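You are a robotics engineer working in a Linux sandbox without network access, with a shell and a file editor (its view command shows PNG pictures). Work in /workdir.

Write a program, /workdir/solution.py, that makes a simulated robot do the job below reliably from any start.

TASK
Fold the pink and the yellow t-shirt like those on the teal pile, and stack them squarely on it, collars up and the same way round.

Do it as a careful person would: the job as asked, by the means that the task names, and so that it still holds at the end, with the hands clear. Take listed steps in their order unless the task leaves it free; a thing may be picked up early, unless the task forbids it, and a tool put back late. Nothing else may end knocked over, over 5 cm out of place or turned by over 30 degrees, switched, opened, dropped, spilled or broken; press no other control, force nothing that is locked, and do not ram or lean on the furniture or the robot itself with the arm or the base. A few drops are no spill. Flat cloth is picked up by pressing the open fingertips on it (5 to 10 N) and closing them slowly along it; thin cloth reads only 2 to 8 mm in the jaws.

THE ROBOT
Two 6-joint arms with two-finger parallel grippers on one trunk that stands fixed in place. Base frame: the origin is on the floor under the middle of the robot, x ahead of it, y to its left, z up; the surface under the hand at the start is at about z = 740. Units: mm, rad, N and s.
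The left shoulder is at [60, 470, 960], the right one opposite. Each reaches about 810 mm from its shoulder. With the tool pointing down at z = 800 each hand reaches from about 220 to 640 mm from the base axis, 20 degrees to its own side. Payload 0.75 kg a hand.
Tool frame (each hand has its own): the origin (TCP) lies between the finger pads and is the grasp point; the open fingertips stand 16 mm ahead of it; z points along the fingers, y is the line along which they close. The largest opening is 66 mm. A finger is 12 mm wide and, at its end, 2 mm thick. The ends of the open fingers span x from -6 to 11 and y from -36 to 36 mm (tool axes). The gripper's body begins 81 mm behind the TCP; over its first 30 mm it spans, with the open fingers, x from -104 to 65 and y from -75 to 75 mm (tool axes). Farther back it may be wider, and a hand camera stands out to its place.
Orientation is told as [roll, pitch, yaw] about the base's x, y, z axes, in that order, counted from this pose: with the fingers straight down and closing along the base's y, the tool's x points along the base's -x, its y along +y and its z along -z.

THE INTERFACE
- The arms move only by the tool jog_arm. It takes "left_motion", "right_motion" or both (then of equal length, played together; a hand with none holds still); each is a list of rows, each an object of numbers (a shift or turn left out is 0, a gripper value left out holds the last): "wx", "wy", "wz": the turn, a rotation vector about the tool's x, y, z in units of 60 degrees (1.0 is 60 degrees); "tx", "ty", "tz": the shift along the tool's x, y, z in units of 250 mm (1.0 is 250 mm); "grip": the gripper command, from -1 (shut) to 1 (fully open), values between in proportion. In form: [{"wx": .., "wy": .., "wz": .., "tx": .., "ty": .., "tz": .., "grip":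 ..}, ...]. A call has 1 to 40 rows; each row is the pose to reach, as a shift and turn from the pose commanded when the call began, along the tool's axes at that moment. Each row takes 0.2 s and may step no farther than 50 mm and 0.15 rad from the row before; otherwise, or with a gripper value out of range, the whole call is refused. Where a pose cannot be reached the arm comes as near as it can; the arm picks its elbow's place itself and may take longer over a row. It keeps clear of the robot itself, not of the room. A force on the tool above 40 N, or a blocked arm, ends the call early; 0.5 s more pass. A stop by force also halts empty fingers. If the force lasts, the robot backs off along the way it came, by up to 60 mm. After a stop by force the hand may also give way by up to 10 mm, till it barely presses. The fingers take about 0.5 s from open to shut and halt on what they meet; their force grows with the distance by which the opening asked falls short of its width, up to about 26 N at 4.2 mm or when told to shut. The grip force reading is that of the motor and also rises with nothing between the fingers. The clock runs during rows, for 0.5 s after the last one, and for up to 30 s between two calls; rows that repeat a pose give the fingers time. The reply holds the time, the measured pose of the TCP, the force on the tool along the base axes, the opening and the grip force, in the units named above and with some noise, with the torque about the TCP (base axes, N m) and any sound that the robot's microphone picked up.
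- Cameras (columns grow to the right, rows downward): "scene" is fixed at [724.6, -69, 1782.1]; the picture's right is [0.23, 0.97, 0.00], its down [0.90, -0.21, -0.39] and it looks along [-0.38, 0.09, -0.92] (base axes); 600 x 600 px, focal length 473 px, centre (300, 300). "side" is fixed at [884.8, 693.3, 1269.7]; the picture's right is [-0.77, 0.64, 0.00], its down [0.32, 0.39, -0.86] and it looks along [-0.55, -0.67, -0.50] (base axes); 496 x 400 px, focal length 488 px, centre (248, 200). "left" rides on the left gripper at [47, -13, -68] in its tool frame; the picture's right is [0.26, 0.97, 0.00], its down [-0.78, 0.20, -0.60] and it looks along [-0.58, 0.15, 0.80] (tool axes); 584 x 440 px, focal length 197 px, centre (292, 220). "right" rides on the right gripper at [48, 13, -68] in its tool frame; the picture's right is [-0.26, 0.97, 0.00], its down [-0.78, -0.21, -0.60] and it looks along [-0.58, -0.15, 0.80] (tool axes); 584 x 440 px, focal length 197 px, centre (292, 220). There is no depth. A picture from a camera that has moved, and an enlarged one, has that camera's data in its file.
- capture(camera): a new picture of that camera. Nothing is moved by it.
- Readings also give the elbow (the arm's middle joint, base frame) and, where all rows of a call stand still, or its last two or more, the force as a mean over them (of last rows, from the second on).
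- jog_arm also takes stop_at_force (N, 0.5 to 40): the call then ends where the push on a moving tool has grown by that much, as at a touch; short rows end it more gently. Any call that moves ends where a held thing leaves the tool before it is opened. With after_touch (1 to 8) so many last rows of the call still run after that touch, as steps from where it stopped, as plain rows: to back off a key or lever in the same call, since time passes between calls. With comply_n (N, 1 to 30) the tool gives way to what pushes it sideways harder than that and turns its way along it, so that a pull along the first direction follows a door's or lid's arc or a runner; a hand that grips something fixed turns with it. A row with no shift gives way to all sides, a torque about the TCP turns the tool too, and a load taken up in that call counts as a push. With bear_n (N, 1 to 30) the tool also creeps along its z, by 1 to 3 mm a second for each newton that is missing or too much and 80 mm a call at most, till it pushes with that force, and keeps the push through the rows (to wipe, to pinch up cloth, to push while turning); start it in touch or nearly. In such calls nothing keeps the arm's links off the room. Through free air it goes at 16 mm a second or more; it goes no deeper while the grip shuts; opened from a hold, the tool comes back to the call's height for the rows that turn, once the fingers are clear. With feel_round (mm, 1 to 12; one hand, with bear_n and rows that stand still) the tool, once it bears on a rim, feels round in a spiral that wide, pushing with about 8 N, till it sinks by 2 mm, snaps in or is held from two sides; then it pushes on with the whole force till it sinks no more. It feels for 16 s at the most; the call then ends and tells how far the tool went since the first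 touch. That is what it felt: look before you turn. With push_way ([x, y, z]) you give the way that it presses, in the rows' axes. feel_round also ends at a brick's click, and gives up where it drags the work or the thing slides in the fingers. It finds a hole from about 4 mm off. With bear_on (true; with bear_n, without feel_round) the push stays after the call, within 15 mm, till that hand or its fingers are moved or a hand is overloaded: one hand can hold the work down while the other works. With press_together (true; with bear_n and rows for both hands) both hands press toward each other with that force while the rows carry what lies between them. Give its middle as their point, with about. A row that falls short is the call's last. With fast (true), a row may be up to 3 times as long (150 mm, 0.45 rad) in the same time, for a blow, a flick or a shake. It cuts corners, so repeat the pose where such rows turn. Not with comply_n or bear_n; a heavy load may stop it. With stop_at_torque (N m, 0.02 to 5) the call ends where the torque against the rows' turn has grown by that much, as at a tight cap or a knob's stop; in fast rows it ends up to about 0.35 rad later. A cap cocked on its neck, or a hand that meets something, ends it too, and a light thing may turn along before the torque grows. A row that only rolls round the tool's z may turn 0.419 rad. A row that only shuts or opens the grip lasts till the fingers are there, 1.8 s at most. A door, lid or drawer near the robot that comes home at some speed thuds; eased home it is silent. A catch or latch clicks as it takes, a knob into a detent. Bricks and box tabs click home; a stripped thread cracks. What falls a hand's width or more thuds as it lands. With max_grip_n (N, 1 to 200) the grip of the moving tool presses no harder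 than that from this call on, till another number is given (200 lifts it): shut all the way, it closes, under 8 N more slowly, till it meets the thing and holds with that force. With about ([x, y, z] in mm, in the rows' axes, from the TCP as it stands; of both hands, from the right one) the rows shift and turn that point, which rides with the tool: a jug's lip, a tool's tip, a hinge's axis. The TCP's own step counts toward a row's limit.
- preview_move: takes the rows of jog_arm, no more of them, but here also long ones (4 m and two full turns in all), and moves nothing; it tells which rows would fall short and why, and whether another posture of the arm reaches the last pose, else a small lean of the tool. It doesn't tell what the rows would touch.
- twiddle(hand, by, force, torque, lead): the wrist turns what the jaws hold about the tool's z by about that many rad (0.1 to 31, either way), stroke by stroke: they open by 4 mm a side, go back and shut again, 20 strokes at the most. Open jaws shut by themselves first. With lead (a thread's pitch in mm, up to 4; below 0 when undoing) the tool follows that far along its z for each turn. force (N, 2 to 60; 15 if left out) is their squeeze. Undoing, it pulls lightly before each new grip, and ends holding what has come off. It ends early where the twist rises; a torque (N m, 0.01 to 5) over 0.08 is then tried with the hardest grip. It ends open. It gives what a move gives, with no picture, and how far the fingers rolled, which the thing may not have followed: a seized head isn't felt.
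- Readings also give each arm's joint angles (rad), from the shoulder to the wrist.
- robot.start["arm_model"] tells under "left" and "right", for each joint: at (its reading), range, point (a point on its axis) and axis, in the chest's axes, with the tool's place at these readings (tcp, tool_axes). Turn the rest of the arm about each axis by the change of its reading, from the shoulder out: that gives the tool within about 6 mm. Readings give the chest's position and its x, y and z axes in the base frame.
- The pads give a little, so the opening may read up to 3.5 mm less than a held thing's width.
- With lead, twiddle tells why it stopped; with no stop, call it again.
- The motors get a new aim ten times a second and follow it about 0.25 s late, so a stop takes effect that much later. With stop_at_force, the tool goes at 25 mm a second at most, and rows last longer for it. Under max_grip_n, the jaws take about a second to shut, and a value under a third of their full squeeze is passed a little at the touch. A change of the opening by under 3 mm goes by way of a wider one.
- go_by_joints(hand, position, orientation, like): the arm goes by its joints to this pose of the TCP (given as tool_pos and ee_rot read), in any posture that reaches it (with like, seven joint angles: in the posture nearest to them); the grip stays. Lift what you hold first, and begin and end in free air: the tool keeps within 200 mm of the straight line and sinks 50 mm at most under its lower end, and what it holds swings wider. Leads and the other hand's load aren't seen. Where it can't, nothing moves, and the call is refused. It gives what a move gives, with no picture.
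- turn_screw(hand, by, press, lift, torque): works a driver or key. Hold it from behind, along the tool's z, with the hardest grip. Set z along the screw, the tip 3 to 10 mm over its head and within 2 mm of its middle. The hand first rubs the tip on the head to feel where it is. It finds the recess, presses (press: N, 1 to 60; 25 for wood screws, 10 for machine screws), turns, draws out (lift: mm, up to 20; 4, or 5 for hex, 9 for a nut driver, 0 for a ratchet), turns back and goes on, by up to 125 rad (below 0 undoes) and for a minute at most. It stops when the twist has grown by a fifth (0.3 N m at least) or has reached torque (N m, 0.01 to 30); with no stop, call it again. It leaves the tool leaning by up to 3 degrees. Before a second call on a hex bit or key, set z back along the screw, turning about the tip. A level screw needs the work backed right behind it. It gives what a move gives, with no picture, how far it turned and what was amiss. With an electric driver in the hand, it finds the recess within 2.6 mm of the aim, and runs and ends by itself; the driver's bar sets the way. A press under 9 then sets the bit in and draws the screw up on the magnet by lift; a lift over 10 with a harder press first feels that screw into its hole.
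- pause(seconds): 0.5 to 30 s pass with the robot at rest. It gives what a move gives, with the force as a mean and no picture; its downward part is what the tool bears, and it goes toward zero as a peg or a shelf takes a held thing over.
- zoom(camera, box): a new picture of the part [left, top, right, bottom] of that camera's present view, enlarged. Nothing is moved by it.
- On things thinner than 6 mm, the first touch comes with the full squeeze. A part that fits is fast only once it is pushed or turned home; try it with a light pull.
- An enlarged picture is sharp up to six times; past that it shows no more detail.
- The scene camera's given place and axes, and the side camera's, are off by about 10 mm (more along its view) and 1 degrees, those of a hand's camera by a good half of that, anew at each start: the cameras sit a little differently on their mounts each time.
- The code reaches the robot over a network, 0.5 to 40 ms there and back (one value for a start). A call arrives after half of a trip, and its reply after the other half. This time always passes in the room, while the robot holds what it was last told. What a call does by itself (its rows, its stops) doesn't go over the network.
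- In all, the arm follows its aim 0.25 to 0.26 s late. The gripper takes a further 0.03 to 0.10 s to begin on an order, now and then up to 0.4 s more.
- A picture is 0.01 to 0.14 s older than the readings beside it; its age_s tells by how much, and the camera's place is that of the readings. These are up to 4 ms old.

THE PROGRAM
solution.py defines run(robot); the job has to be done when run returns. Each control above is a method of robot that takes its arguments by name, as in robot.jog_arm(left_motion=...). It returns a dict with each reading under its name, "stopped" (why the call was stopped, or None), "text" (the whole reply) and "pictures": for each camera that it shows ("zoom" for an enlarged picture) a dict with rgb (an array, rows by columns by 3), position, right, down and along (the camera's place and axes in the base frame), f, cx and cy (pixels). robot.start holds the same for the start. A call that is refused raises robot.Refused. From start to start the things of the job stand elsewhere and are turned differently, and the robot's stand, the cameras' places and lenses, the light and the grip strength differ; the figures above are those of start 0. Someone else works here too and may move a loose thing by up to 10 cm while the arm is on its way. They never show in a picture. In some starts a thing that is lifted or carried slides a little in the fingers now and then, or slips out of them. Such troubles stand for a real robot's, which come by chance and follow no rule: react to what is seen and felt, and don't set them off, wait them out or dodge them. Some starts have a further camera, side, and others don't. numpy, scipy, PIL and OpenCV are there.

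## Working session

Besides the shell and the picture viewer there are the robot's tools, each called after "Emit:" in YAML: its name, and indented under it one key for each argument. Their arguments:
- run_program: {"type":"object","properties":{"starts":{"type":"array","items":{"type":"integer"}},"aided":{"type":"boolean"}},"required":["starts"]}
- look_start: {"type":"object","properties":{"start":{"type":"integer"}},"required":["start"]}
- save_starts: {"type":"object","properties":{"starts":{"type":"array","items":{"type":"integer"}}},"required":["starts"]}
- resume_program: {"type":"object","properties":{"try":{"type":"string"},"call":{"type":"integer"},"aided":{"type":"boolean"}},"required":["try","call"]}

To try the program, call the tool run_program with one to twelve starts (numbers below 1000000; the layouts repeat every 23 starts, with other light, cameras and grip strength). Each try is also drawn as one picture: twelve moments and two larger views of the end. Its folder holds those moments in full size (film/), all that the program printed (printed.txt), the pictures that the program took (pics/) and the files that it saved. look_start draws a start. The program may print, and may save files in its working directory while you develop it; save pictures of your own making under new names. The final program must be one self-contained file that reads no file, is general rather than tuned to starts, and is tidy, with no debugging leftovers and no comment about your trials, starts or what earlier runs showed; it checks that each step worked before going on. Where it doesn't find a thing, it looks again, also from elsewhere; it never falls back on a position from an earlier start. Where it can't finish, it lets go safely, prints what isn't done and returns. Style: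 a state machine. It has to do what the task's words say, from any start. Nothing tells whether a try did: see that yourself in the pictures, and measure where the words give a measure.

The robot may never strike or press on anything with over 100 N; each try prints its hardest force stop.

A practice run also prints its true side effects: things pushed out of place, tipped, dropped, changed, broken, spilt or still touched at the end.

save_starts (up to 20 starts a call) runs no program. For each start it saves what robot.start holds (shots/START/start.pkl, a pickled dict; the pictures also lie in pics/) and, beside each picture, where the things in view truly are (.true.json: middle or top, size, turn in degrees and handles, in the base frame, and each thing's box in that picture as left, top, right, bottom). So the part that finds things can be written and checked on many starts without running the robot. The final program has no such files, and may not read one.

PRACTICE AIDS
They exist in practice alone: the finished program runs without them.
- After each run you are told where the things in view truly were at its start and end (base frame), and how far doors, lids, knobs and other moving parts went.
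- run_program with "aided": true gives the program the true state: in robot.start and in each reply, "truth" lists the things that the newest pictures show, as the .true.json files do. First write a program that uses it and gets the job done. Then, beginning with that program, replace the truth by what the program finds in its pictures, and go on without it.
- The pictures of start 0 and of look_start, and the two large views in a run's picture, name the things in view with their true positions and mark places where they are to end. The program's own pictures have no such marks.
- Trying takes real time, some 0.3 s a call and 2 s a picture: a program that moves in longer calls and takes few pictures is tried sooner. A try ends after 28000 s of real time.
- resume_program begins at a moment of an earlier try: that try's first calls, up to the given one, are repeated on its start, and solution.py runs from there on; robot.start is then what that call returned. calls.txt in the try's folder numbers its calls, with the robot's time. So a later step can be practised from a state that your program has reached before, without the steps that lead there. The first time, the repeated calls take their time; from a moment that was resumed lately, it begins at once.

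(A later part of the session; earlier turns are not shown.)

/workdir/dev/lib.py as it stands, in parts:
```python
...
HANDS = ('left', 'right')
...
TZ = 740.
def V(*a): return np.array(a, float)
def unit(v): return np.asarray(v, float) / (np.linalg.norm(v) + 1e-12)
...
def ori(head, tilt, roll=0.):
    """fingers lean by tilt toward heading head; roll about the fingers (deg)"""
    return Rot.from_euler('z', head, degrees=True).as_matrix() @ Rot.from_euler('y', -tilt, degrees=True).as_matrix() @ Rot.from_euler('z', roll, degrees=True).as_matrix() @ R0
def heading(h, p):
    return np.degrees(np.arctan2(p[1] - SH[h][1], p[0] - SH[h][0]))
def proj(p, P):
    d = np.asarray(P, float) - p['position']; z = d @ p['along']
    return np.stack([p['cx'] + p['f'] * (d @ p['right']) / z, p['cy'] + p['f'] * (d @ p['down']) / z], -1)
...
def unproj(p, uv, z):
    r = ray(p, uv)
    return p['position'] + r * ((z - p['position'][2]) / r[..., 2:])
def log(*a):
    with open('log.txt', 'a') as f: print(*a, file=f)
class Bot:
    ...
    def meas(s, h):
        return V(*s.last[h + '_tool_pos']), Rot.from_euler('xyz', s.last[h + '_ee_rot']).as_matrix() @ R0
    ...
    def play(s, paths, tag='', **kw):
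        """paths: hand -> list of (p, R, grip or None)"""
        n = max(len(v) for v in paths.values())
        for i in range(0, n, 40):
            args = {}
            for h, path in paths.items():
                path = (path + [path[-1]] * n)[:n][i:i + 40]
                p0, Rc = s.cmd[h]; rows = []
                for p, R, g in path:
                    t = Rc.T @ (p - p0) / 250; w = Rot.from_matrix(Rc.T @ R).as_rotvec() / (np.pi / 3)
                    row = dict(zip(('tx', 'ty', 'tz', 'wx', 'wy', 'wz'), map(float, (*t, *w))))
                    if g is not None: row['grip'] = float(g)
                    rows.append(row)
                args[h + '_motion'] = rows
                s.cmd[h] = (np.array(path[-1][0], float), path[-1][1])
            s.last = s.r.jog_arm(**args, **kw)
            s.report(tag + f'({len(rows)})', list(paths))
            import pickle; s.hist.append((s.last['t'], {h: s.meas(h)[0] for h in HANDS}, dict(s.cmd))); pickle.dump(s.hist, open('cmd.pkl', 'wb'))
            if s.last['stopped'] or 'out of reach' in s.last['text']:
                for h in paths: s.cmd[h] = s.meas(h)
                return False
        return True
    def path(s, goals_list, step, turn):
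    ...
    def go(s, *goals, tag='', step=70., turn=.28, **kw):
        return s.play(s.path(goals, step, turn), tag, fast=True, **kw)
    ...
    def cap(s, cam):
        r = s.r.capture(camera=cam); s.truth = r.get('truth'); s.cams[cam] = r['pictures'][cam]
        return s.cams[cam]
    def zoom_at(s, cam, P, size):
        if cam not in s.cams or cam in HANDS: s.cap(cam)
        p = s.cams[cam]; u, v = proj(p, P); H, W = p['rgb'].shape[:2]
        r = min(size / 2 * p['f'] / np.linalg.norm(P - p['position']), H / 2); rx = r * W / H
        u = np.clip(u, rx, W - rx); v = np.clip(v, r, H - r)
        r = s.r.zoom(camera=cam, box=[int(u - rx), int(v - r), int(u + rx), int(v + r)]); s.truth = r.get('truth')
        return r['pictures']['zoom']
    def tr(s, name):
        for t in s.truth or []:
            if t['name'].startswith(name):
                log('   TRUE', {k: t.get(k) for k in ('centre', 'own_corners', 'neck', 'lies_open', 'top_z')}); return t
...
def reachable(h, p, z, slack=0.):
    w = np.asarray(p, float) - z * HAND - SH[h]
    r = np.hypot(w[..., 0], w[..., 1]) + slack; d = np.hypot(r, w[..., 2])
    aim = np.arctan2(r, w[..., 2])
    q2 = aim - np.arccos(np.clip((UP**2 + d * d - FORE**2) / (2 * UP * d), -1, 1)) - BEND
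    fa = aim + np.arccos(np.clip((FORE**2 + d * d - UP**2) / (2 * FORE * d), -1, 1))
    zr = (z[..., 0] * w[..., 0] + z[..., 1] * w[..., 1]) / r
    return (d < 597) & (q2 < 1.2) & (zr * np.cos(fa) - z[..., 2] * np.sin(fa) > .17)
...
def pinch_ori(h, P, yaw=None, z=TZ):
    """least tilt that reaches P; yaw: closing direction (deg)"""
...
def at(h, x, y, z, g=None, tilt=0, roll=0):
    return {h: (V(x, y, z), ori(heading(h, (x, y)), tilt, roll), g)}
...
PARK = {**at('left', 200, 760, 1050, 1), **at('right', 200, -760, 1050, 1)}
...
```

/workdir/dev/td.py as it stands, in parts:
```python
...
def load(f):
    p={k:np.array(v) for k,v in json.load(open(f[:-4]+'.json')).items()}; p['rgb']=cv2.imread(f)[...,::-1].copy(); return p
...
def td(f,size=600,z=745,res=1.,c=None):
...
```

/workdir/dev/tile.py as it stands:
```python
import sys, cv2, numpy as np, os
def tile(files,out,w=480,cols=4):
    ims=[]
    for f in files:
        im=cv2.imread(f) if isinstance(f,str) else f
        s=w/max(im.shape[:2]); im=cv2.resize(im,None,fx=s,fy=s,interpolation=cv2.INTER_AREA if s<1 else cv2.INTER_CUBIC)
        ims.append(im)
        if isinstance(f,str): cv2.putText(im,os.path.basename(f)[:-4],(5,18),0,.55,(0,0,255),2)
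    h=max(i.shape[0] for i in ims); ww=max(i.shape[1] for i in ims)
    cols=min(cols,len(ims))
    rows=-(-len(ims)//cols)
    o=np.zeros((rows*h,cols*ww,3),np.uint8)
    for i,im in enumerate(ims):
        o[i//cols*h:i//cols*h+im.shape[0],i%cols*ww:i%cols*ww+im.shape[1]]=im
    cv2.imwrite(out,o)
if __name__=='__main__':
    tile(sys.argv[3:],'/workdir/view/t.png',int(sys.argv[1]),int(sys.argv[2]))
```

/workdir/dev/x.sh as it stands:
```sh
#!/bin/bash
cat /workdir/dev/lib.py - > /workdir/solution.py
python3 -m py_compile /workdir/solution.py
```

View /workdir/view/t.png

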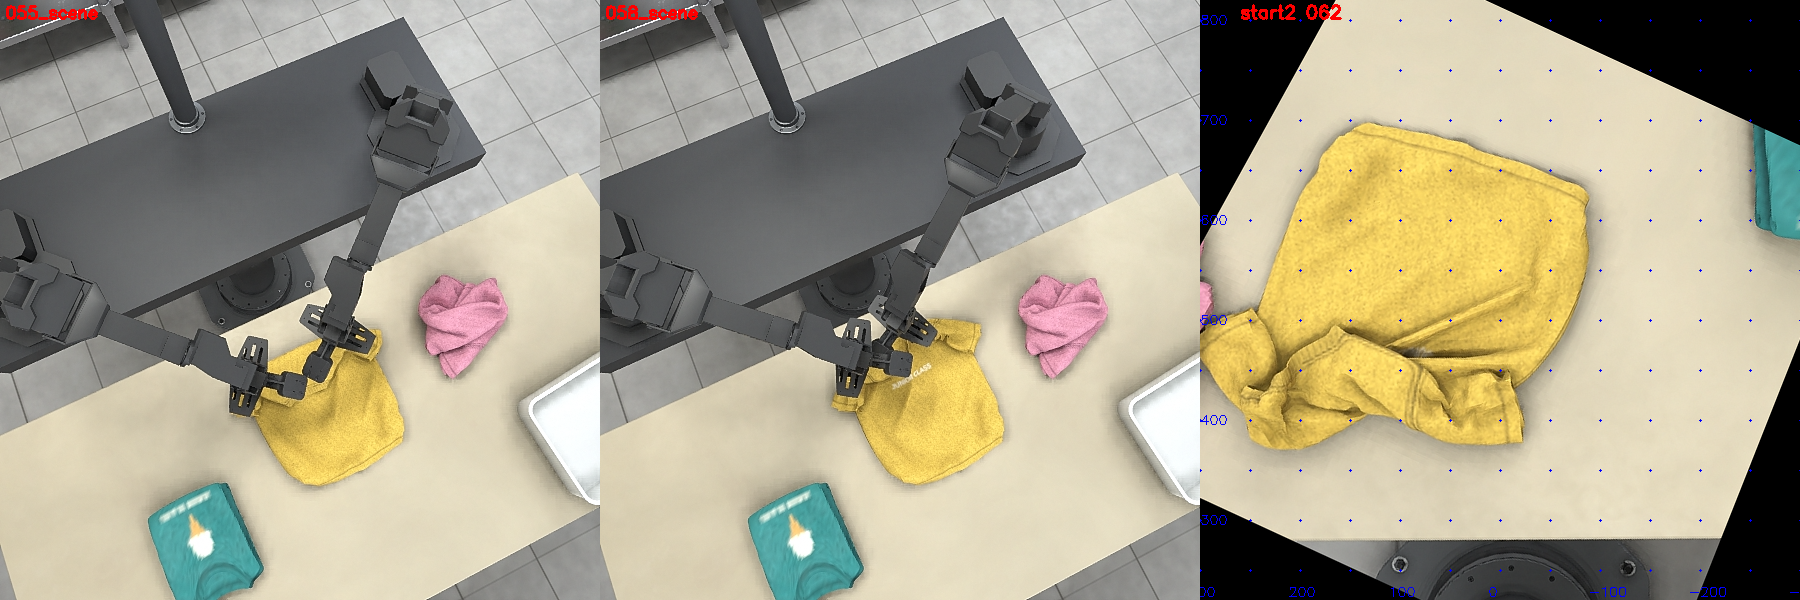

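```bash
cd /workdir
python3 - <<'E'
s=open('/workdir/dev/lib.py').read()
s=s.replace("for h in paths: s.cmd[h] = s.meas(h)","for h in (HANDS if s.last['stopped'] else paths): s.cmd[h] = s.meas(h)")
s+='''
def chroma(rgb):
    f = np.log(cv2.GaussianBlur(rgb, (3, 3), .8).astype(np.float32) + 4)
    return np.stack([f[..., 0] - f[..., 1], f[..., 1] - f[..., 2]], -1)
def table_tone(p):
    X, Y = np.meshgrid(np.arange(500, 750, 10), np.arange(-150, 150, 10))
    uv = proj(p, np.stack([X, Y, X * 0 + TZ], -1)).reshape(-1, 2).astype(int).clip(0, 599)
    px = p['rgb'][uv[:, 1], uv[:, 0]]; ok = px[:, 1] > .8 * np.percentile(px[:, 1], 90)
    return np.median(chroma(p['rgb'])[uv[:, 1], uv[:, 0]][ok], 0)
def mask_of(p, tone, name):
    c = chroma(p['rgb']) - tone; a, b = c[..., 0], c[..., 1]
    m = {'yellow': (b > .28) & (a > -.15), 'pink': (a - b > .3) & (a > .08) & (b < .05), 'teal': a < -.4}[name] & (p['rgb'].max(-1) > 45)
    return cv2.morphologyEx(m.astype(np.uint8), cv2.MORPH_OPEN, np.ones((3, 3), np.uint8))
def outline(p, tone, name, z=745):
    cs, _ = cv2.findContours(mask_of(p, tone, name), cv2.RETR_EXTERNAL, cv2.CHAIN_APPROX_NONE)
    return unproj(p, max(cs, key=cv2.contourArea)[:, 0].astype(float), z)[:, :2]
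def look(b, name):
    p = b.cap('scene'); o = outline(p, b.tone, name)
    c = (o.min(0) + o.max(0)) / 2
    z = b.zoom_at('scene', V(*c, 745), 620); t = b.tr(name)
    return outline(z, b.tone, name), t
def tip_in(o, q, depth=14):
    """point just inside the outline at its point q"""
    near = o[np.linalg.norm(o - q, axis=1) < 45]
    return q + unit(near.mean(0) - q + .02 * (o.mean(0) - q)) * depth
def Z(d, z, gr=None, **k): return {**{h: (p + V(0, 0, z), R, gr) for h, (p, R) in d.items()}, **k}
def Rz(deg): return Rot.from_euler('z', deg, degrees=True).as_matrix()
def grasp(b, pts, opening=.2, press=2.):
    g = {h: pinch_ori(h, *a) for h, a in pts.items()}
    b.go(Z(g, 80, opening, step=110, turn=.4), Z(g, 14, n=2), Z(g, -press, n=2), Z(g, -press - 1, -1, n=3), tag='grasp')
    return g
def hold(x, w, z, y=0, g=None, tilt=0, **kw):
    return {**{h: (V(x, y + s * w, z), ori(-s * 25, tilt), g) for h, s in zip(HANDS, (1, -1))}, **kw}
def stretch(b, x, z, wmax=240):
    w = max(105, np.linalg.norm(b.cmd['left'][0] - b.cmd['right'][0]) / 2 + 5)
    first = True
    while True:
        b.go(*([hold(x, w, z), {'n': 1}] if first else [hold(x, w, z, n=2)]), tag='stretch'); first = False
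        m = np.linalg.norm(b.meas('left')[0] - b.meas('right')[0]) / 2
        if w - m > 11 or w > wmax: return m
        w = m + 28
def far_x(w, z):
    return max(x for x in range(400, 860, 5) if any(reachable('left', V(x, w, z), ori(heading('left', (x, w)), t)[:, 2], 2) for t in range(40, 86, 5)))
def lay(b, w, L, xend, release=True):
    z = TZ + L + 50; x = far_x(w, z); x2 = far_x(w, z - 50)
    b.go(hold(x - 60, w, z + 10), hold(x, w, z), {'n': 2}, hold(x2 - 15, w, z - 50), hold(max(xend + 10, x2 - L), w, 785, step=55), hold(xend, w, 768, step=50), tag='lay')
    if release: let_go(b)
def let_go(b, hands=HANDS):
    g = {h: b.cmd[h] for h in hands}
    b.go(Z(g, -2, .3, n=3), Z(g, 90, step=45), {**{h: PARK[h] for h in hands}, 'step': 120, 'turn': .4}, tag='release')
'''
open('/workdir/dev/lib.py','w').write(s)
E
dev/x.sh <<'E'
def run(robot):
    try: main(robot)
    except Exception as e:
        import traceback; log(traceback.format_exc())
def pair(b,A,B,L,xend,op=.2):
    if A[1]<B[1]: A,B=B,A
    grasp(b,{'left':(A,),'right':(B,)},op)
    w=stretch(b,560,1100); lay(b,w,L,xend)
def main(robot):
    b=Bot(robot); b.tone=table_tone(b.cams['scene']); t=b.tr('pink'); x0=t['centre'][0]
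    edge=b.tr('yellow')['centre'][0]-120
    name,h,o,sg=(('pink','left','right',1),('yellow','right','left',-1))[int(x0)%2]
    t=b.tr(name)
    g=grasp(b,{h:(V(*t['own_corners'][3]),)},.7)
    p,R=g[h]
    b.go({h:(p+V(0,0,200),R),o:PARK[o]},at(h,480,sg*300,1270),at(h,480,-sg*60,1260),{'n':4},{**at(h,490,0,1180),'step':50},{**at(h,500,sg*380,790),'step':60},at(h,500,sg*420,780),tag='lay')
    O,t=look(b,name)
    q=O[np.argmax(np.linalg.norm(O-b.cmd[h][0][:2],axis=1))]
    grasp(b,{o:(tip_in(O,q),)})
    w=stretch(b,560,1100); lay(b,w,360,edge+50)
    O,t=look(b,name)
    C=[V(*c[:2]) for c in t['own_corners']]
    pts=[]
    for c in C[:2]:
        d=unit(c-O.mean(0)); near=O[np.linalg.norm(O-c,axis=1)<40]
        pts.append(tip_in(O,near[np.argmax(near@d)],18) if len(near) else c)
    pair(b,*pts,440,edge+20)
    O,t=look(b,name)
    C=[V(*c[:2]) for c in t['own_corners']]; N=V(*t['neck'][:2]); u=unit(C[0]-C[1]); v=unit(N-(C[0]+C[1])/2)
    pts=[]
    for s in (-1,1):
        near=O[np.abs((O-(C[0]+C[1])/2)@u-s*100)<6]
        pts.append(near[np.argmax(near@v)]-v*14)
    pair(b,*pts,400,edge+70,0.)
    O,t=look(b,name)
E
```

```text
(no output)
```

Emit:
run_program:
  starts: [2,5,6,8,11,13,14,15,16,17,29,31]
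  aided: true

```text
start 2: the program ran to its end; ended at 15 s after 4 calls; force stops 0; side effects: yellow shirt is still touched; picture: runs/012_start2/film.png
truly, at the start (base frame, mm): pink t-shirt middle [501.0, 382.0, 766.0], its own corners (two of the hem, then the upper outer ends) [[520.0, 378.0, 741.0], [479.0, 431.0, 741.0], [453.0, 464.0, 745.0], [576.0, 316.0, 741.0]], the middle of its top edge [487.0, 496.0, 741.0], 24% lying open; yellow t-shirt middle [427.0, -301.0, 766.0], its own corners (two of the hem, then the upper outer ends) [[416.0, -285.0, 741.0], [412.0, -352.0, 741.0], [409.0, -394.0, 745.0], [414.0, -202.0, 741.0]], the middle of its top edge [362.0, -396.0, 741.0], 24% lying open
truly, at the end (base frame, mm): pink t-shirt middle [501.0, 382.0, 766.0], its own corners (two of the hem, then the upper outer ends) [[520.0, 378.0, 741.0], [479.0, 431.0, 741.0], [453.0, 464.0, 745.0], [576.0, 316.0, 741.0]], the middle of its top edge [487.0, 496.0, 741.0], 24% lying open; yellow t-shirt middle [489.0, -243.0, 755.0], its own corners (two of the hem, then the upper outer ends) [[474.0, -177.0, 778.0], [649.0, -66.0, 745.0], [491.0, -71.0, 746.0], [501.0, -413.0, 762.0]], the middle of its top edge [427.0, -233.0, 754.0], 43% lying open; folded teal t-shirt middle [695.0, -345.0, 771.0], turned -89.0 degrees; folded teal t-shirt middle [705.0, -341.0, 750.0], turned -91.0 degrees

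start 5: the program ran to its end; ended at 50 s after 21 calls; force stops 0; side effects: none; picture: runs/012_start5/film.png
truly, at the start (base frame, mm): pink t-shirt middle [487.0, 393.0, 766.0], its own corners (two of the hem, then the upper outer ends) [[503.0, 382.0, 741.0], [484.0, 446.0, 741.0], [472.0, 486.0, 745.0], [533.0, 305.0, 741.0]], the middle of its top edge [515.0, 504.0, 741.0], 24% lying open; yellow t-shirt middle [421.0, -310.0, 766.0], its own corners (two of the hem, then the upper outer ends) [[406.0, -299.0, 741.0], [421.0, -364.0, 741.0], [431.0, -405.0, 745.0], [380.0, -220.0, 741.0]], the middle of its top edge [386.0, -420.0, 741.0], 24% lying open
truly, at the end (base frame, mm): pink t-shirt middle [481.0, 393.0, 765.0], its own corners (two of the hem, then the upper outer ends) [[500.0, 382.0, 741.0], [484.0, 446.0, 741.0], [475.0, 487.0, 745.0], [500.0, 302.0, 741.0]], the middle of its top edge [521.0, 499.0, 741.0], 23% lying open; yellow t-shirt middle [553.0, 239.0, 755.0], its own corners (two of the hem, then the upper outer ends) [[543.0, 313.0, 751.0], [334.0, 265.0, 770.0], [604.0, 230.0, 759.0], [762.0, 224.0, 741.0]], the middle of its top edge [557.0, 198.0, 742.0], 40% lying open

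start 6: the program ran to its end; ended at 64 s after 30 calls; force stops 0; side effects: none; picture: runs/012_start6/film.png
truly, at the start (base frame, mm): pink t-shirt middle [359.0, 367.0, 766.0], its own corners (two of the hem, then the upper outer ends) [[377.0, 361.0, 741.0], [343.0, 418.0, 741.0], [320.0, 454.0, 745.0], [426.0, 294.0, 741.0]], the middle of its top edge [358.0, 482.0, 741.0], 24% lying open; yellow t-shirt middle [315.0, -416.0, 766.0], its own corners (two of the hem, then the upper outer ends) [[298.0, -408.0, 741.0], [325.0, -469.0, 741.0], [342.0, -507.0, 745.0], [258.0, -335.0, 741.0]], the middle of its top edge [301.0, -530.0, 741.0], 24% lying open
truly, at the end (base frame, mm): pink t-shirt middle [320.0, 374.0, 765.0], its own corners (two of the hem, then the upper outer ends) [[336.0, 357.0, 741.0], [335.0, 424.0, 741.0], [335.0, 466.0, 745.0], [331.0, 280.0, 747.0]], the middle of its top edge [384.0, 470.0, 741.0], 22% lying open; yellow t-shirt middle [468.0, 236.0, 758.0], its own corners (two of the hem, then the upper outer ends) [[574.0, 149.0, 744.0], [590.0, 215.0, 750.0], [368.0, 311.0, 747.0], [580.0, 226.0, 778.0]], the middle of its top edge [341.0, 283.0, 781.0], 36% lying open

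start 8: the program ran to its end; ended at 16 s after 4 calls; force stops 0; side effects: pink shirt is still touched; picture: runs/012_start8/film.png
truly, at the start (base frame, mm): pink t-shirt middle [318.0, 405.0, 766.0], its own corners (two of the hem, then the upper outer ends) [[334.0, 395.0, 741.0], [314.0, 458.0, 741.0], [301.0, 498.0, 745.0], [366.0, 318.0, 741.0]], the middle of its top edge [344.0, 517.0, 741.0], 24% lying open; yellow t-shirt middle [283.0, -391.0, 766.0], its own corners (two of the hem, then the upper outer ends) [[271.0, -377.0, 741.0], [271.0, -444.0, 741.0], [271.0, -486.0, 745.0], [264.0, -294.0, 741.0]], the middle of its top edge [224.0, -490.0, 741.0], 24% lying open; laundry basket middle [670.0, 550.0, 775.0], turned -85.0 degrees
truly, at the end (base frame, mm): pink t-shirt middle [492.0, 236.0, 756.0], its own corners (two of the hem, then the upper outer ends) [[454.0, 163.0, 789.0], [467.0, 79.0, 742.0], [564.0, 46.0, 749.0], [506.0, 419.0, 766.0]], the middle of its top edge [567.0, 235.0, 762.0], 40% lying open; yellow t-shirt middle [283.0, -391.0, 766.0], its own corners (two of the hem, then the upper outer ends) [[271.0, -377.0, 741.0], [271.0, -444.0, 741.0], [271.0, -486.0, 745.0], [264.0, -294.0, 741.0]], the middle of its top edge [224.0, -490.0, 741.0], 24% lying open; laundry basket middle [670.0, 550.0, 775.0], turned -85.0 degrees

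start 11: the program ran to its end; ended at 51 s after 22 calls; force stops 0; side effects: none; picture: runs/012_start11/film.png
truly, at the start (base frame, mm): pink t-shirt middle [418.0, 424.0, 766.0], its own corners (two of the hem, then the upper outer ends) [[437.0, 421.0, 741.0], [392.0, 470.0, 741.0], [363.0, 501.0, 745.0], [498.0, 366.0, 741.0]], the middle of its top edge [394.0, 536.0, 741.0], 24% lying open; yellow t-shirt middle [383.0, -321.0, 766.0], its own corners (two of the hem, then the upper outer ends) [[366.0, -312.0, 741.0], [392.0, -374.0, 741.0], [409.0, -412.0, 745.0], [328.0, -239.0, 741.0]], the middle of its top edge [368.0, -435.0, 741.0], 24% lying open; laundry basket middle [770.0, 550.0, 775.0], turned -85.0 degrees
truly, at the end (base frame, mm): pink t-shirt middle [522.0, -222.0, 760.0], its own corners (two of the hem, then the upper outer ends) [[537.0, -228.0, 778.0], [263.0, -269.0, 764.0], [587.0, -264.0, 741.0], [574.0, -221.0, 741.0]], the middle of its top edge [689.0, -188.0, 758.0], 31% lying open; yellow t-shirt middle [360.0, -320.0, 762.0], its own corners (two of the hem, then the upper outer ends) [[348.0, -317.0, 741.0], [390.0, -368.0, 741.0], [416.0, -401.0, 746.0], [279.0, -239.0, 741.0]], the middle of its top edge [376.0, -439.0, 742.0], 26% lying open

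start 13: the program ran to its end; ended at 67 s after 27 calls; force stops 0; side effects: none; picture: runs/012_start13/film.png
truly, at the start (base frame, mm): pink t-shirt middle [426.0, 336.0, 766.0], its own corners (two of the hem, then the upper outer ends) [[445.0, 334.0, 741.0], [398.0, 382.0, 741.0], [369.0, 412.0, 745.0], [507.0, 279.0, 741.0]], the middle of its top edge [399.0, 448.0, 741.0], 24% lying open; yellow t-shirt middle [392.0, -418.0, 766.0], its own corners (two of the hem, then the upper outer ends) [[379.0, -404.0, 741.0], [383.0, -471.0, 741.0], [385.0, -513.0, 745.0], [368.0, -322.0, 741.0]], the middle of its top edge [339.0, -520.0, 741.0], 24% lying open
truly, at the end (base frame, mm): pink t-shirt middle [453.0, 18.0, 751.0], its own corners (two of the hem, then the upper outer ends) [[532.0, 132.0, 742.0], [655.0, -44.0, 747.0], [382.0, -206.0, 744.0], [419.0, 162.0, 767.0]], the middle of its top edge [354.0, 11.0, 746.0], 67% lying open; yellow t-shirt middle [392.0, -418.0, 766.0], its own corners (two of the hem, then the upper outer ends) [[379.0, -404.0, 741.0], [383.0, -471.0, 741.0], [385.0, -513.0, 745.0], [368.0, -322.0, 741.0]], the middle of its top edge [339.0, -520.0, 741.0], 24% lying open

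start 14: the program ran to its end; ended at 51 s after 21 calls; force stops 0; side effects: none; picture: runs/012_start14/film.png
truly, at the start (base frame, mm): pink t-shirt middle [437.0, 349.0, 766.0], its own corners (two of the hem, then the upper outer ends) [[455.0, 347.0, 741.0], [406.0, 393.0, 741.0], [375.0, 421.0, 745.0], [521.0, 296.0, 741.0]], the middle of its top edge [404.0, 459.0, 741.0], 24% lying open; yellow t-shirt middle [357.0, -346.0, 766.0], its own corners (two of the hem, then the upper outer ends) [[339.0, -338.0, 741.0], [370.0, -397.0, 741.0], [390.0, -435.0, 745.0], [294.0, -268.0, 741.0]], the middle of its top edge [351.0, -460.0, 741.0], 24% lying open
truly, at the end (base frame, mm): pink t-shirt middle [410.0, 353.0, 764.0], its own corners (two of the hem, then the upper outer ends) [[433.0, 344.0, 741.0], [402.0, 404.0, 741.0], [383.0, 442.0, 745.0], [456.0, 272.0, 743.0]], the middle of its top edge [421.0, 463.0, 742.0], 22% lying open; yellow t-shirt middle [498.0, 218.0, 759.0], its own corners (two of the hem, then the upper outer ends) [[446.0, 221.0, 742.0], [260.0, 279.0, 754.0], [585.0, 288.0, 741.0], [675.0, 186.0, 744.0]], the middle of its top edge [467.0, 199.0, 742.0], 34% lying open

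start 15: the program ran to its end; ended at 66 s after 26 calls; force stops 0; side effects: none; picture: runs/012_start15/film.png
truly, at the start (base frame, mm): pink t-shirt middle [441.0, 371.0, 766.0], its own corners (two of the hem, then the upper outer ends) [[460.0, 367.0, 741.0], [418.0, 419.0, 741.0], [392.0, 452.0, 745.0], [516.0, 306.0, 741.0]], the middle of its top edge [426.0, 485.0, 741.0], 24% lying open; yellow t-shirt middle [434.0, -359.0, 766.0], its own corners (two of the hem, then the upper outer ends) [[421.0, -346.0, 741.0], [427.0, -413.0, 741.0], [432.0, -454.0, 745.0], [406.0, -264.0, 741.0]], the middle of its top edge [386.0, -463.0, 741.0], 24% lying open
truly, at the end (base frame, mm): pink t-shirt middle [441.0, 371.0, 766.0], its own corners (two of the hem, then the upper outer ends) [[460.0, 367.0, 741.0], [418.0, 419.0, 741.0], [392.0, 452.0, 745.0], [516.0, 306.0, 741.0]], the middle of its top edge [426.0, 485.0, 741.0], 24% lying open; yellow t-shirt middle [499.0, -19.0, 749.0], its own corners (two of the hem, then the upper outer ends) [[655.0, -125.0, 741.0], [643.0, 85.0, 741.0], [384.0, 110.0, 741.0], [471.0, -137.0, 774.0]], the middle of its top edge [361.0, -18.0, 755.0], 71% lying open

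start 16: the program ran to its end; ended at 71 s after 35 calls; force stops 0; side effects: yellow shirt is still touched; picture: runs/012_start16/film.png
truly, at the start (base frame, mm): pink t-shirt middle [376.0, 415.0, 766.0], its own corners (two of the hem, then the upper outer ends) [[394.0, 409.0, 741.0], [358.0, 466.0, 741.0], [335.0, 501.0, 745.0], [443.0, 343.0, 741.0]], the middle of its top edge [373.0, 530.0, 741.0], 24% lying open; yellow t-shirt middle [312.0, -302.0, 766.0], its own corners (two of the hem, then the upper outer ends) [[295.0, -292.0, 741.0], [319.0, -355.0, 741.0], [334.0, -394.0, 745.0], [260.0, -217.0, 741.0]], the middle of its top edge [292.0, -415.0, 741.0], 24% lying open
truly, at the end (base frame, mm): pink t-shirt middle [415.0, 270.0, 760.0], its own corners (two of the hem, then the upper outer ends) [[501.0, 327.0, 742.0], [566.0, 298.0, 742.0], [527.0, 262.0, 750.0], [261.0, 337.0, 743.0]], the middle of its top edge [353.0, 225.0, 755.0], 29% lying open; yellow t-shirt middle [230.0, -301.0, 753.0], its own corners (two of the hem, then the upper outer ends) [[225.0, -309.0, 741.0], [284.0, -292.0, 741.0], [331.0, -313.0, 745.0], [182.0, -301.0, 684.0]], the middle of its top edge [333.0, -371.0, 742.0], 24% lying open

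start 17: the program ran to its end; ended at 68 s after 24 calls; force stops 0; side effects: pink shirt is still touched; picture: runs/012_start17/film.png
truly, at the start (base frame, mm): pink t-shirt middle [454.0, 297.0, 766.0], its own corners (two of the hem, then the upper outer ends) [[470.0, 287.0, 741.0], [448.0, 350.0, 741.0], [433.0, 390.0, 745.0], [505.0, 212.0, 741.0]], the middle of its top edge [476.0, 410.0, 741.0], 24% lying open; yellow t-shirt middle [421.0, -415.0, 766.0], its own corners (two of the hem, then the upper outer ends) [[407.0, -403.0, 741.0], [417.0, -469.0, 741.0], [424.0, -510.0, 745.0], [388.0, -322.0, 741.0]], the middle of its top edge [378.0, -522.0, 741.0], 24% lying open
truly, at the end (base frame, mm): pink t-shirt middle [203.0, -801.0, 823.0], its own corners (two of the hem, then the upper outer ends) [[179.0, -904.0, 642.0], [260.0, -918.0, 691.0], [139.0, -803.0, 864.0], [125.0, -758.0, 758.0]], the middle of its top edge [238.0, -739.0, 971.0], 20% lying open; yellow t-shirt middle [417.0, -421.0, 765.0], its own corners (two of the hem, then the upper outer ends) [[407.0, -404.0, 741.0], [419.0, -471.0, 741.0], [426.0, -513.0, 746.0], [348.0, -373.0, 741.0]], the middle of its top edge [381.0, -528.0, 741.0], 24% lying open

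start 29: the program ran to its end; ended at 58 s after 25 calls; force stops 0; side effects: none; picture: runs/012_start29/film.png
truly, at the start (base frame, mm): pink t-shirt middle [359.0, 367.0, 766.0], its own corners (two of the hem, then the upper outer ends) [[377.0, 361.0, 741.0], [343.0, 418.0, 741.0], [320.0, 454.0, 745.0], [426.0, 294.0, 741.0]], the middle of its top edge [358.0, 482.0, 741.0], 24% lying open; yellow t-shirt middle [315.0, -416.0, 766.0], its own corners (two of the hem, then the upper outer ends) [[298.0, -408.0, 741.0], [325.0, -469.0, 741.0], [342.0, -507.0, 745.0], [258.0, -335.0, 741.0]], the middle of its top edge [301.0, -530.0, 741.0], 24% lying open
truly, at the end (base frame, mm): pink t-shirt middle [359.0, 367.0, 766.0], its own corners (two of the hem, then the upper outer ends) [[377.0, 361.0, 741.0], [343.0, 418.0, 741.0], [320.0, 454.0, 745.0], [426.0, 294.0, 741.0]], the middle of its top edge [358.0, 482.0, 741.0], 24% lying open; yellow t-shirt middle [414.0, 14.0, 747.0], its own corners (two of the hem, then the upper outer ends) [[582.0, -173.0, 742.0], [630.0, 61.0, 742.0], [427.0, 154.0, 770.0], [301.0, -161.0, 743.0]], the middle of its top edge [269.0, 65.0, 758.0], 82% lying open

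start 31: the program ran to its end; ended at 50 s after 23 calls; force stops 0; side effects: none; picture: runs/012_start31/film.png
truly, at the start (base frame, mm): pink t-shirt middle [318.0, 405.0, 766.0], its own corners (two of the hem, then the upper outer ends) [[334.0, 395.0, 741.0], [314.0, 458.0, 741.0], [301.0, 498.0, 745.0], [366.0, 318.0, 741.0]], the middle of its top edge [344.0, 517.0, 741.0], 24% lying open; yellow t-shirt middle [283.0, -391.0, 766.0], its own corners (two of the hem, then the upper outer ends) [[271.0, -377.0, 741.0], [271.0, -444.0, 741.0], [271.0, -486.0, 745.0], [264.0, -294.0, 741.0]], the middle of its top edge [224.0, -490.0, 741.0], 24% lying open
truly, at the end (base frame, mm): pink t-shirt middle [431.0, -234.0, 763.0], its own corners (two of the hem, then the upper outer ends) [[456.0, -301.0, 742.0], [215.0, -257.0, 770.0], [497.0, -273.0, 743.0], [506.0, -174.0, 741.0]], the middle of its top edge [557.0, -224.0, 743.0], 28% lying open; yellow t-shirt middle [283.0, -391.0, 765.0], its own corners (two of the hem, then the upper outer ends) [[271.0, -377.0, 741.0], [271.0, -444.0, 741.0], [271.0, -486.0, 745.0], [264.0, -295.0, 741.0]], the middle of its top edge [224.0, -490.0, 741.0], 24% lying open
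```

```bash
cd /workdir; cut -c1-220 runs/012_start6/log.txt | grep -v TRUE; for f in runs/012*/log.txt; do echo $f $(grep -v TRUE $f | tail -1| cut -c1-100); grep -E "stopped|out of reach|UNREACH" $f | sed 's/.*\] //' | cut -c1-150; done; cat > dev/grid.py <<'E'
import sys,glob,os,numpy as np
sys.path.insert(0,'/workdir/dev')
from td import *
w,n,per=int(sys.argv[1]),int(sys.argv[2]),int(sys.argv[3]); ims=[]; k0=int(os.environ.get('K0',0))
for d in sys.argv[4:]:
    fs=[f for f in sorted(glob.glob(d+'/pics/*zoom.png')) if load(f)['position'][2]>1600][k0:][:n]
    ims+=[td(f,600,745,1.2) for f in fs]+[np.zeros((w,w,3),np.uint8)]*(n-len(fs))
tile(ims,'/workdir/view/t.png',w,n*per)
E
python3 dev/grid.py 240 4 2 runs/012*
```

```text
[14|3.5] grasp(11) r:[ 262.5 -329.2  758.7] e[4.5 5.8 5.7] a1.8 F[-3.6 -4.9 22.9] w6.4 q[0.023, 0.351, -0.016]  
[88|12.1] lay(39) l:[ 198.5  755.8 1041.7] e[-1.5 -4.2 -8.3] a1.9 F[-1.5 -5.5 -3.1] w65.9 q[0.021, 1.52, -0.014] r:[ 500.6 -410.   785.2] e[ 0.6 10.   5.2] a1.5 F[0.8 2.1 5.3] w6.0 q[0.03, 0.86, -0.012]  
[129|16.1] grasp(15) l:[555.9 -18.2 760.7] e[ 4.7 -3.3 10.4] a0.7 F[-1.6  0.1  6. ] w3.1 q[-0.003, 0.634, 0.005]  
[148|18.2] stretch(7) l:[ 555.5  205.9 1096.9] e[-4.5 -3.8 -3.1] a0.9 F[-17.    7.4  -9. ] w2.9 q[0.01, 1.604, 0.038] r:[ 562.1 -205.9 1101.3] e[2.1 3.8 1.3] a1.2 F[7.8 3.3 4.8] w6.0 q[0.021, 1.682, 0.044]  
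[156|19.3] stretch(2) l:[ 550.9  217.  1097.1] e[ -9.1 -16.9  -2.9] a1.9 F[-13.9   1.5  -7.2] w3.1 q[0.016, 1.681, 0.01] r:[ 556.6 -216.1 1091.8] e[-3.4 17.8 -8.2] a2.2 F[ 4.1  6.  -1. ] w6.0 q[0.023, 1.721, 0.01]  
[191|24.1] lay(21) l:[247.7 213.1 767.9] e[ 2.7 -3.5 -0.1] a0.6 F[ 4.5 -7.3 -4.6] w3.0 q[-0.003, 0.555, 0.499] r:[ 245.5 -211.2  768.8] e[0.5 5.4 0.8] a1.0 F[ 4.3  6.8 -5.3] w6.0 q[0.003, 0.543, 0.503]  
[208|27.3] release(11) l:[ 198.4  754.  1037.3] e[ -1.6  -6.  -12.7] a1.8 F[-2.3 -5.4 -2.6] w65.8 q[0.019, 1.501, -0.021] r:[ 201.1 -755.4 1038.2] e[  1.1   4.6 -11.8] a2.4 F[-2.1  4.6 -2.9] w65.7 q[0.021, 1.517, -0.017]
[220|31.9] grasp(15) l:[535.4  76.1 757.1] e[ 4.2 -1.7  4.2] a0.6 F[ 2.  -1.7  4.6] w2.1 q[0.0, 1.258, 0.003] r:[ 482.7 -193.9  757.4] e[0.4 1.6 4.4] a0.9 F[-9.8 -6.5  5.8] w3.1 q[0.014, 0.965, -0.002]  
[231|33.9] stretch(7) l:[ 559.4  141.1 1092.2] e[-0.6 -2.7 -7.8] a1.1 F[12.1 -8.6  6.2] w2.0 q[0.002, 1.482, 0.138] r:[ 558.5 -142.5 1104.4] e[-1.5  1.3  4.4] a1.2 F[5.  3.9 4.2] w3.0 q[0.017, 1.471, 0.127]  
[236|34.8] stretch(2) l:[ 553.1  155.5 1093.9] e[ -6.9 -14.4  -6.1] a1.6 F[-10.4   3.4  -6.5] w2.1 q[0.009, 1.555, 0.112] r:[ 553.7 -158.2 1096.5] e[-6.3 11.7 -3.5] a1.6 F[-9.6 -2.2 -7.2] w3.0 q[0.017, 1.546, 0.103]  
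[258|39.5] lay(20) l:[219.9 153.3 766.5] e[ 4.9 -3.6 -1.5] a0.6 F[ 4.7 -8.7 -3.9] w2.1 q[-0.017, 0.625, 0.681] r:[ 218.  -152.2  768.4] e[3.  4.7 0.4] a0.6 F[ 4.9  7.6 -5.9] w2.4 q[-0.005, 0.623, 0.675]  
[269|43.1] release(12) l:[ 198.6  754.1 1042.1] e[-1.4 -5.9 -7.9] a1.9 F[-3.2 -7.  -5. ] w66.0 q[0.019, 1.52, -0.017] r:[ 201.5 -756.6 1037.2] e[  1.5   3.4 -12.8] a2.6 F[-2.5  7.4 -3.3] w66.0 q[0.024, 1.515, -0.019]  
[280|47.2] grasp(15) l:[548.4  93.2 760.6] e[ 3.6 -1.1  7.8] a0.6 F[-13.8  11.8   6.9] w2.6 q[0.0, 1.173, 0.003] r:[542.  -93.  756.4] e[-2.   5.2  3.5] a0.7 F[-12.8  -8.6   4.4] w0.0 q[0.01, 1.229, 0.007]  
[293|49.3] stretch(6) l:[ 556.2  100.1 1094.9] e[-3.8 -4.9 -5.1] a1.1 F[-10.6   8.   -7.9] w2.6 q[-0.002, 1.37, 0.194] r:[ 557.5 -103.4 1087.5] e[ -2.5   1.6 -12.5] a1.5 F[ 2.6  2.2 -3.3] w0.0 q[0.012, 1.335, 0.188]  
[298|50.2] stretch(2) l:[ 560.4  125.  1088.5] e[  0.4  -4.8 -11.5] a1.1 F[ 3.5 -2.9 -0.9] w2.6 q[0.0, 1.433, 0.168] r:[ 560.1 -127.8 1087.6] e[  0.1   2.  -12.4] a1.3 F[10.9  9.5  2.2] w0.0 q[0.012, 1.412, 0.166]  
[303|51.4] stretch(2) l:[ 560.5  151.8 1090.7] e[ 0.5 -2.6 -9.3] a1.3 F[-7.   3.4 -6.8] w2.6 q[0.003, 1.52, 0.131] r:[ 560.  -152.9 1092.8] e[ 0.   1.5 -7.2] a1.4 F[-4.6 -2.1 -5. ] w0.0 q[0.012, 1.518, 0.133]  
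[307|52.3] stretch(2) l:[ 563.1  176.  1087.2] e[  3.1  -4.4 -12.8] a1.4 F[ 19.3 -12.5   7.3] w2.6 q[0.005, 1.576, 0.098] r:[ 562.3 -177.9 1088.5] e[  2.3   2.5 -11.5] a1.5 F[8.9 5.7 1. ] w0.0 q[0.012, 1.567, 0.098]  
[313|53.3] stretch(2) l:[ 561.3  201.  1093.4] e[ 1.3 -4.  -6.6] a1.1 F[-8.5  4.6 -6.1] w2.6 q[0.005, 1.651, 0.056] r:[ 561.7 -202.3 1089.9] e[  1.7   2.7 -10.1] a1.1 F[19.7 10.6  7.6] w0.0 q[0.012, 1.609, 0.058]  
[319|54.2] stretch(2) l:[ 559.7  226.1 1098.6] e[-0.3 -3.6 -1.4] a0.8 F[-11.9   6.1  -8.3] w2.6 q[0.003, 1.723, 0.021] r:[ 561.  -228.3 1087.5] e[  1.    1.4 -12.5] a1.4 F[ 1.1  1.4 -4.1] w0.0 q[0.012, 1.674, 0.019]  
[324|55.4] stretch(2) l:[ 562.2  252.  1089.9] e[  2.2  -3.3 -10.1] a1.3 F[ 8.8 -4.2  1.8] w2.6 q[0.005, 1.745, -0.024] r:[ 561.4 -252.7 1090. ] e[  1.4   2.6 -10. ] a1.2 F[13.   6.4  4.1] w0.0 q[0.012, 1.724, -0.024]  
[362|60.5] lay(22) l:[268.3 252.3 766.5] e[ 3.3 -0.1 -1.5] a0.2 F[ 5.2 -3.5 -5.2] w2.6 q[-0.002, 0.524, 0.368] r:[ 269.  -250.3  767.9] e[ 4.   2.1 -0.1] a0.4 F[ 5.3  3.6 -5. ] w0.0 q[0.007, 0.525, 0.367]  
[380|63.6] release(11) l:[ 203.8  755.8 1041.9] e[ 3.8 -4.2 -8.1] a1.9 F[-3.6 -4.3 -3. ] w66.0 q[0.019, 1.518, -0.009] r:[ 197.  -753.7 1036.6] e[ -3.    6.3 -13.4] a2.4 F[-2.3  4.2 -3.1] w66.2 q[0.024, 1.508, -0.031]  
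runs/012_start11/log.txt
runs/012_start13/log.txt [425|66.4] release(12) l:[ 194.3 749. 1038.1] e[ -5.7 -11. -11.9] a1.5 F[-2.5 -5.5 -4.1] w65.5 q[
runs/012_start14/log.txt
runs/012_start15/log.txt [375|66.1] release(12) l:[ 200.4 755.4 1038.2] e[ 0.4 -4.6 -11.8] a2.1 F[-2.5 -7.6 -5.5] w66.0 q[
runs/012_start16/log.txt [458|70.8] release(11) l:[ 200.4 757.1 1044.8] e[ 0.4 -2.9 -5.2] a1.4 F[-3.5 -8.5 -3.8] w65.4 q[0.0
runs/012_start17/log.txt
runs/012_start2/log.txt
runs/012_start29/log.txt [345|57.7] release(12) l:[ 199.1 756.4 1041.3] e[-0.9 -3.6 -8.7] a1.9 F[-3.4 -5. -3.1] w65.9 q[0.0
runs/012_start31/log.txt
 ["left hand out of reach, approached as far as the arm can: row 23 (row 23: the arm would meet the robot's body; short by 28.0 mm and 0.0 rad)", "rig
runs/012_start5/log.txt
runs/012_start6/log.txt [380|63.6] release(11) l:[ 203.8 755.8 1041.9] e[ 3.8 -4.2 -8.1] a1.9 F[-3.6 -4.3 -3. ] w66.0 q[0.0
runs/012_start8/log.txt
```

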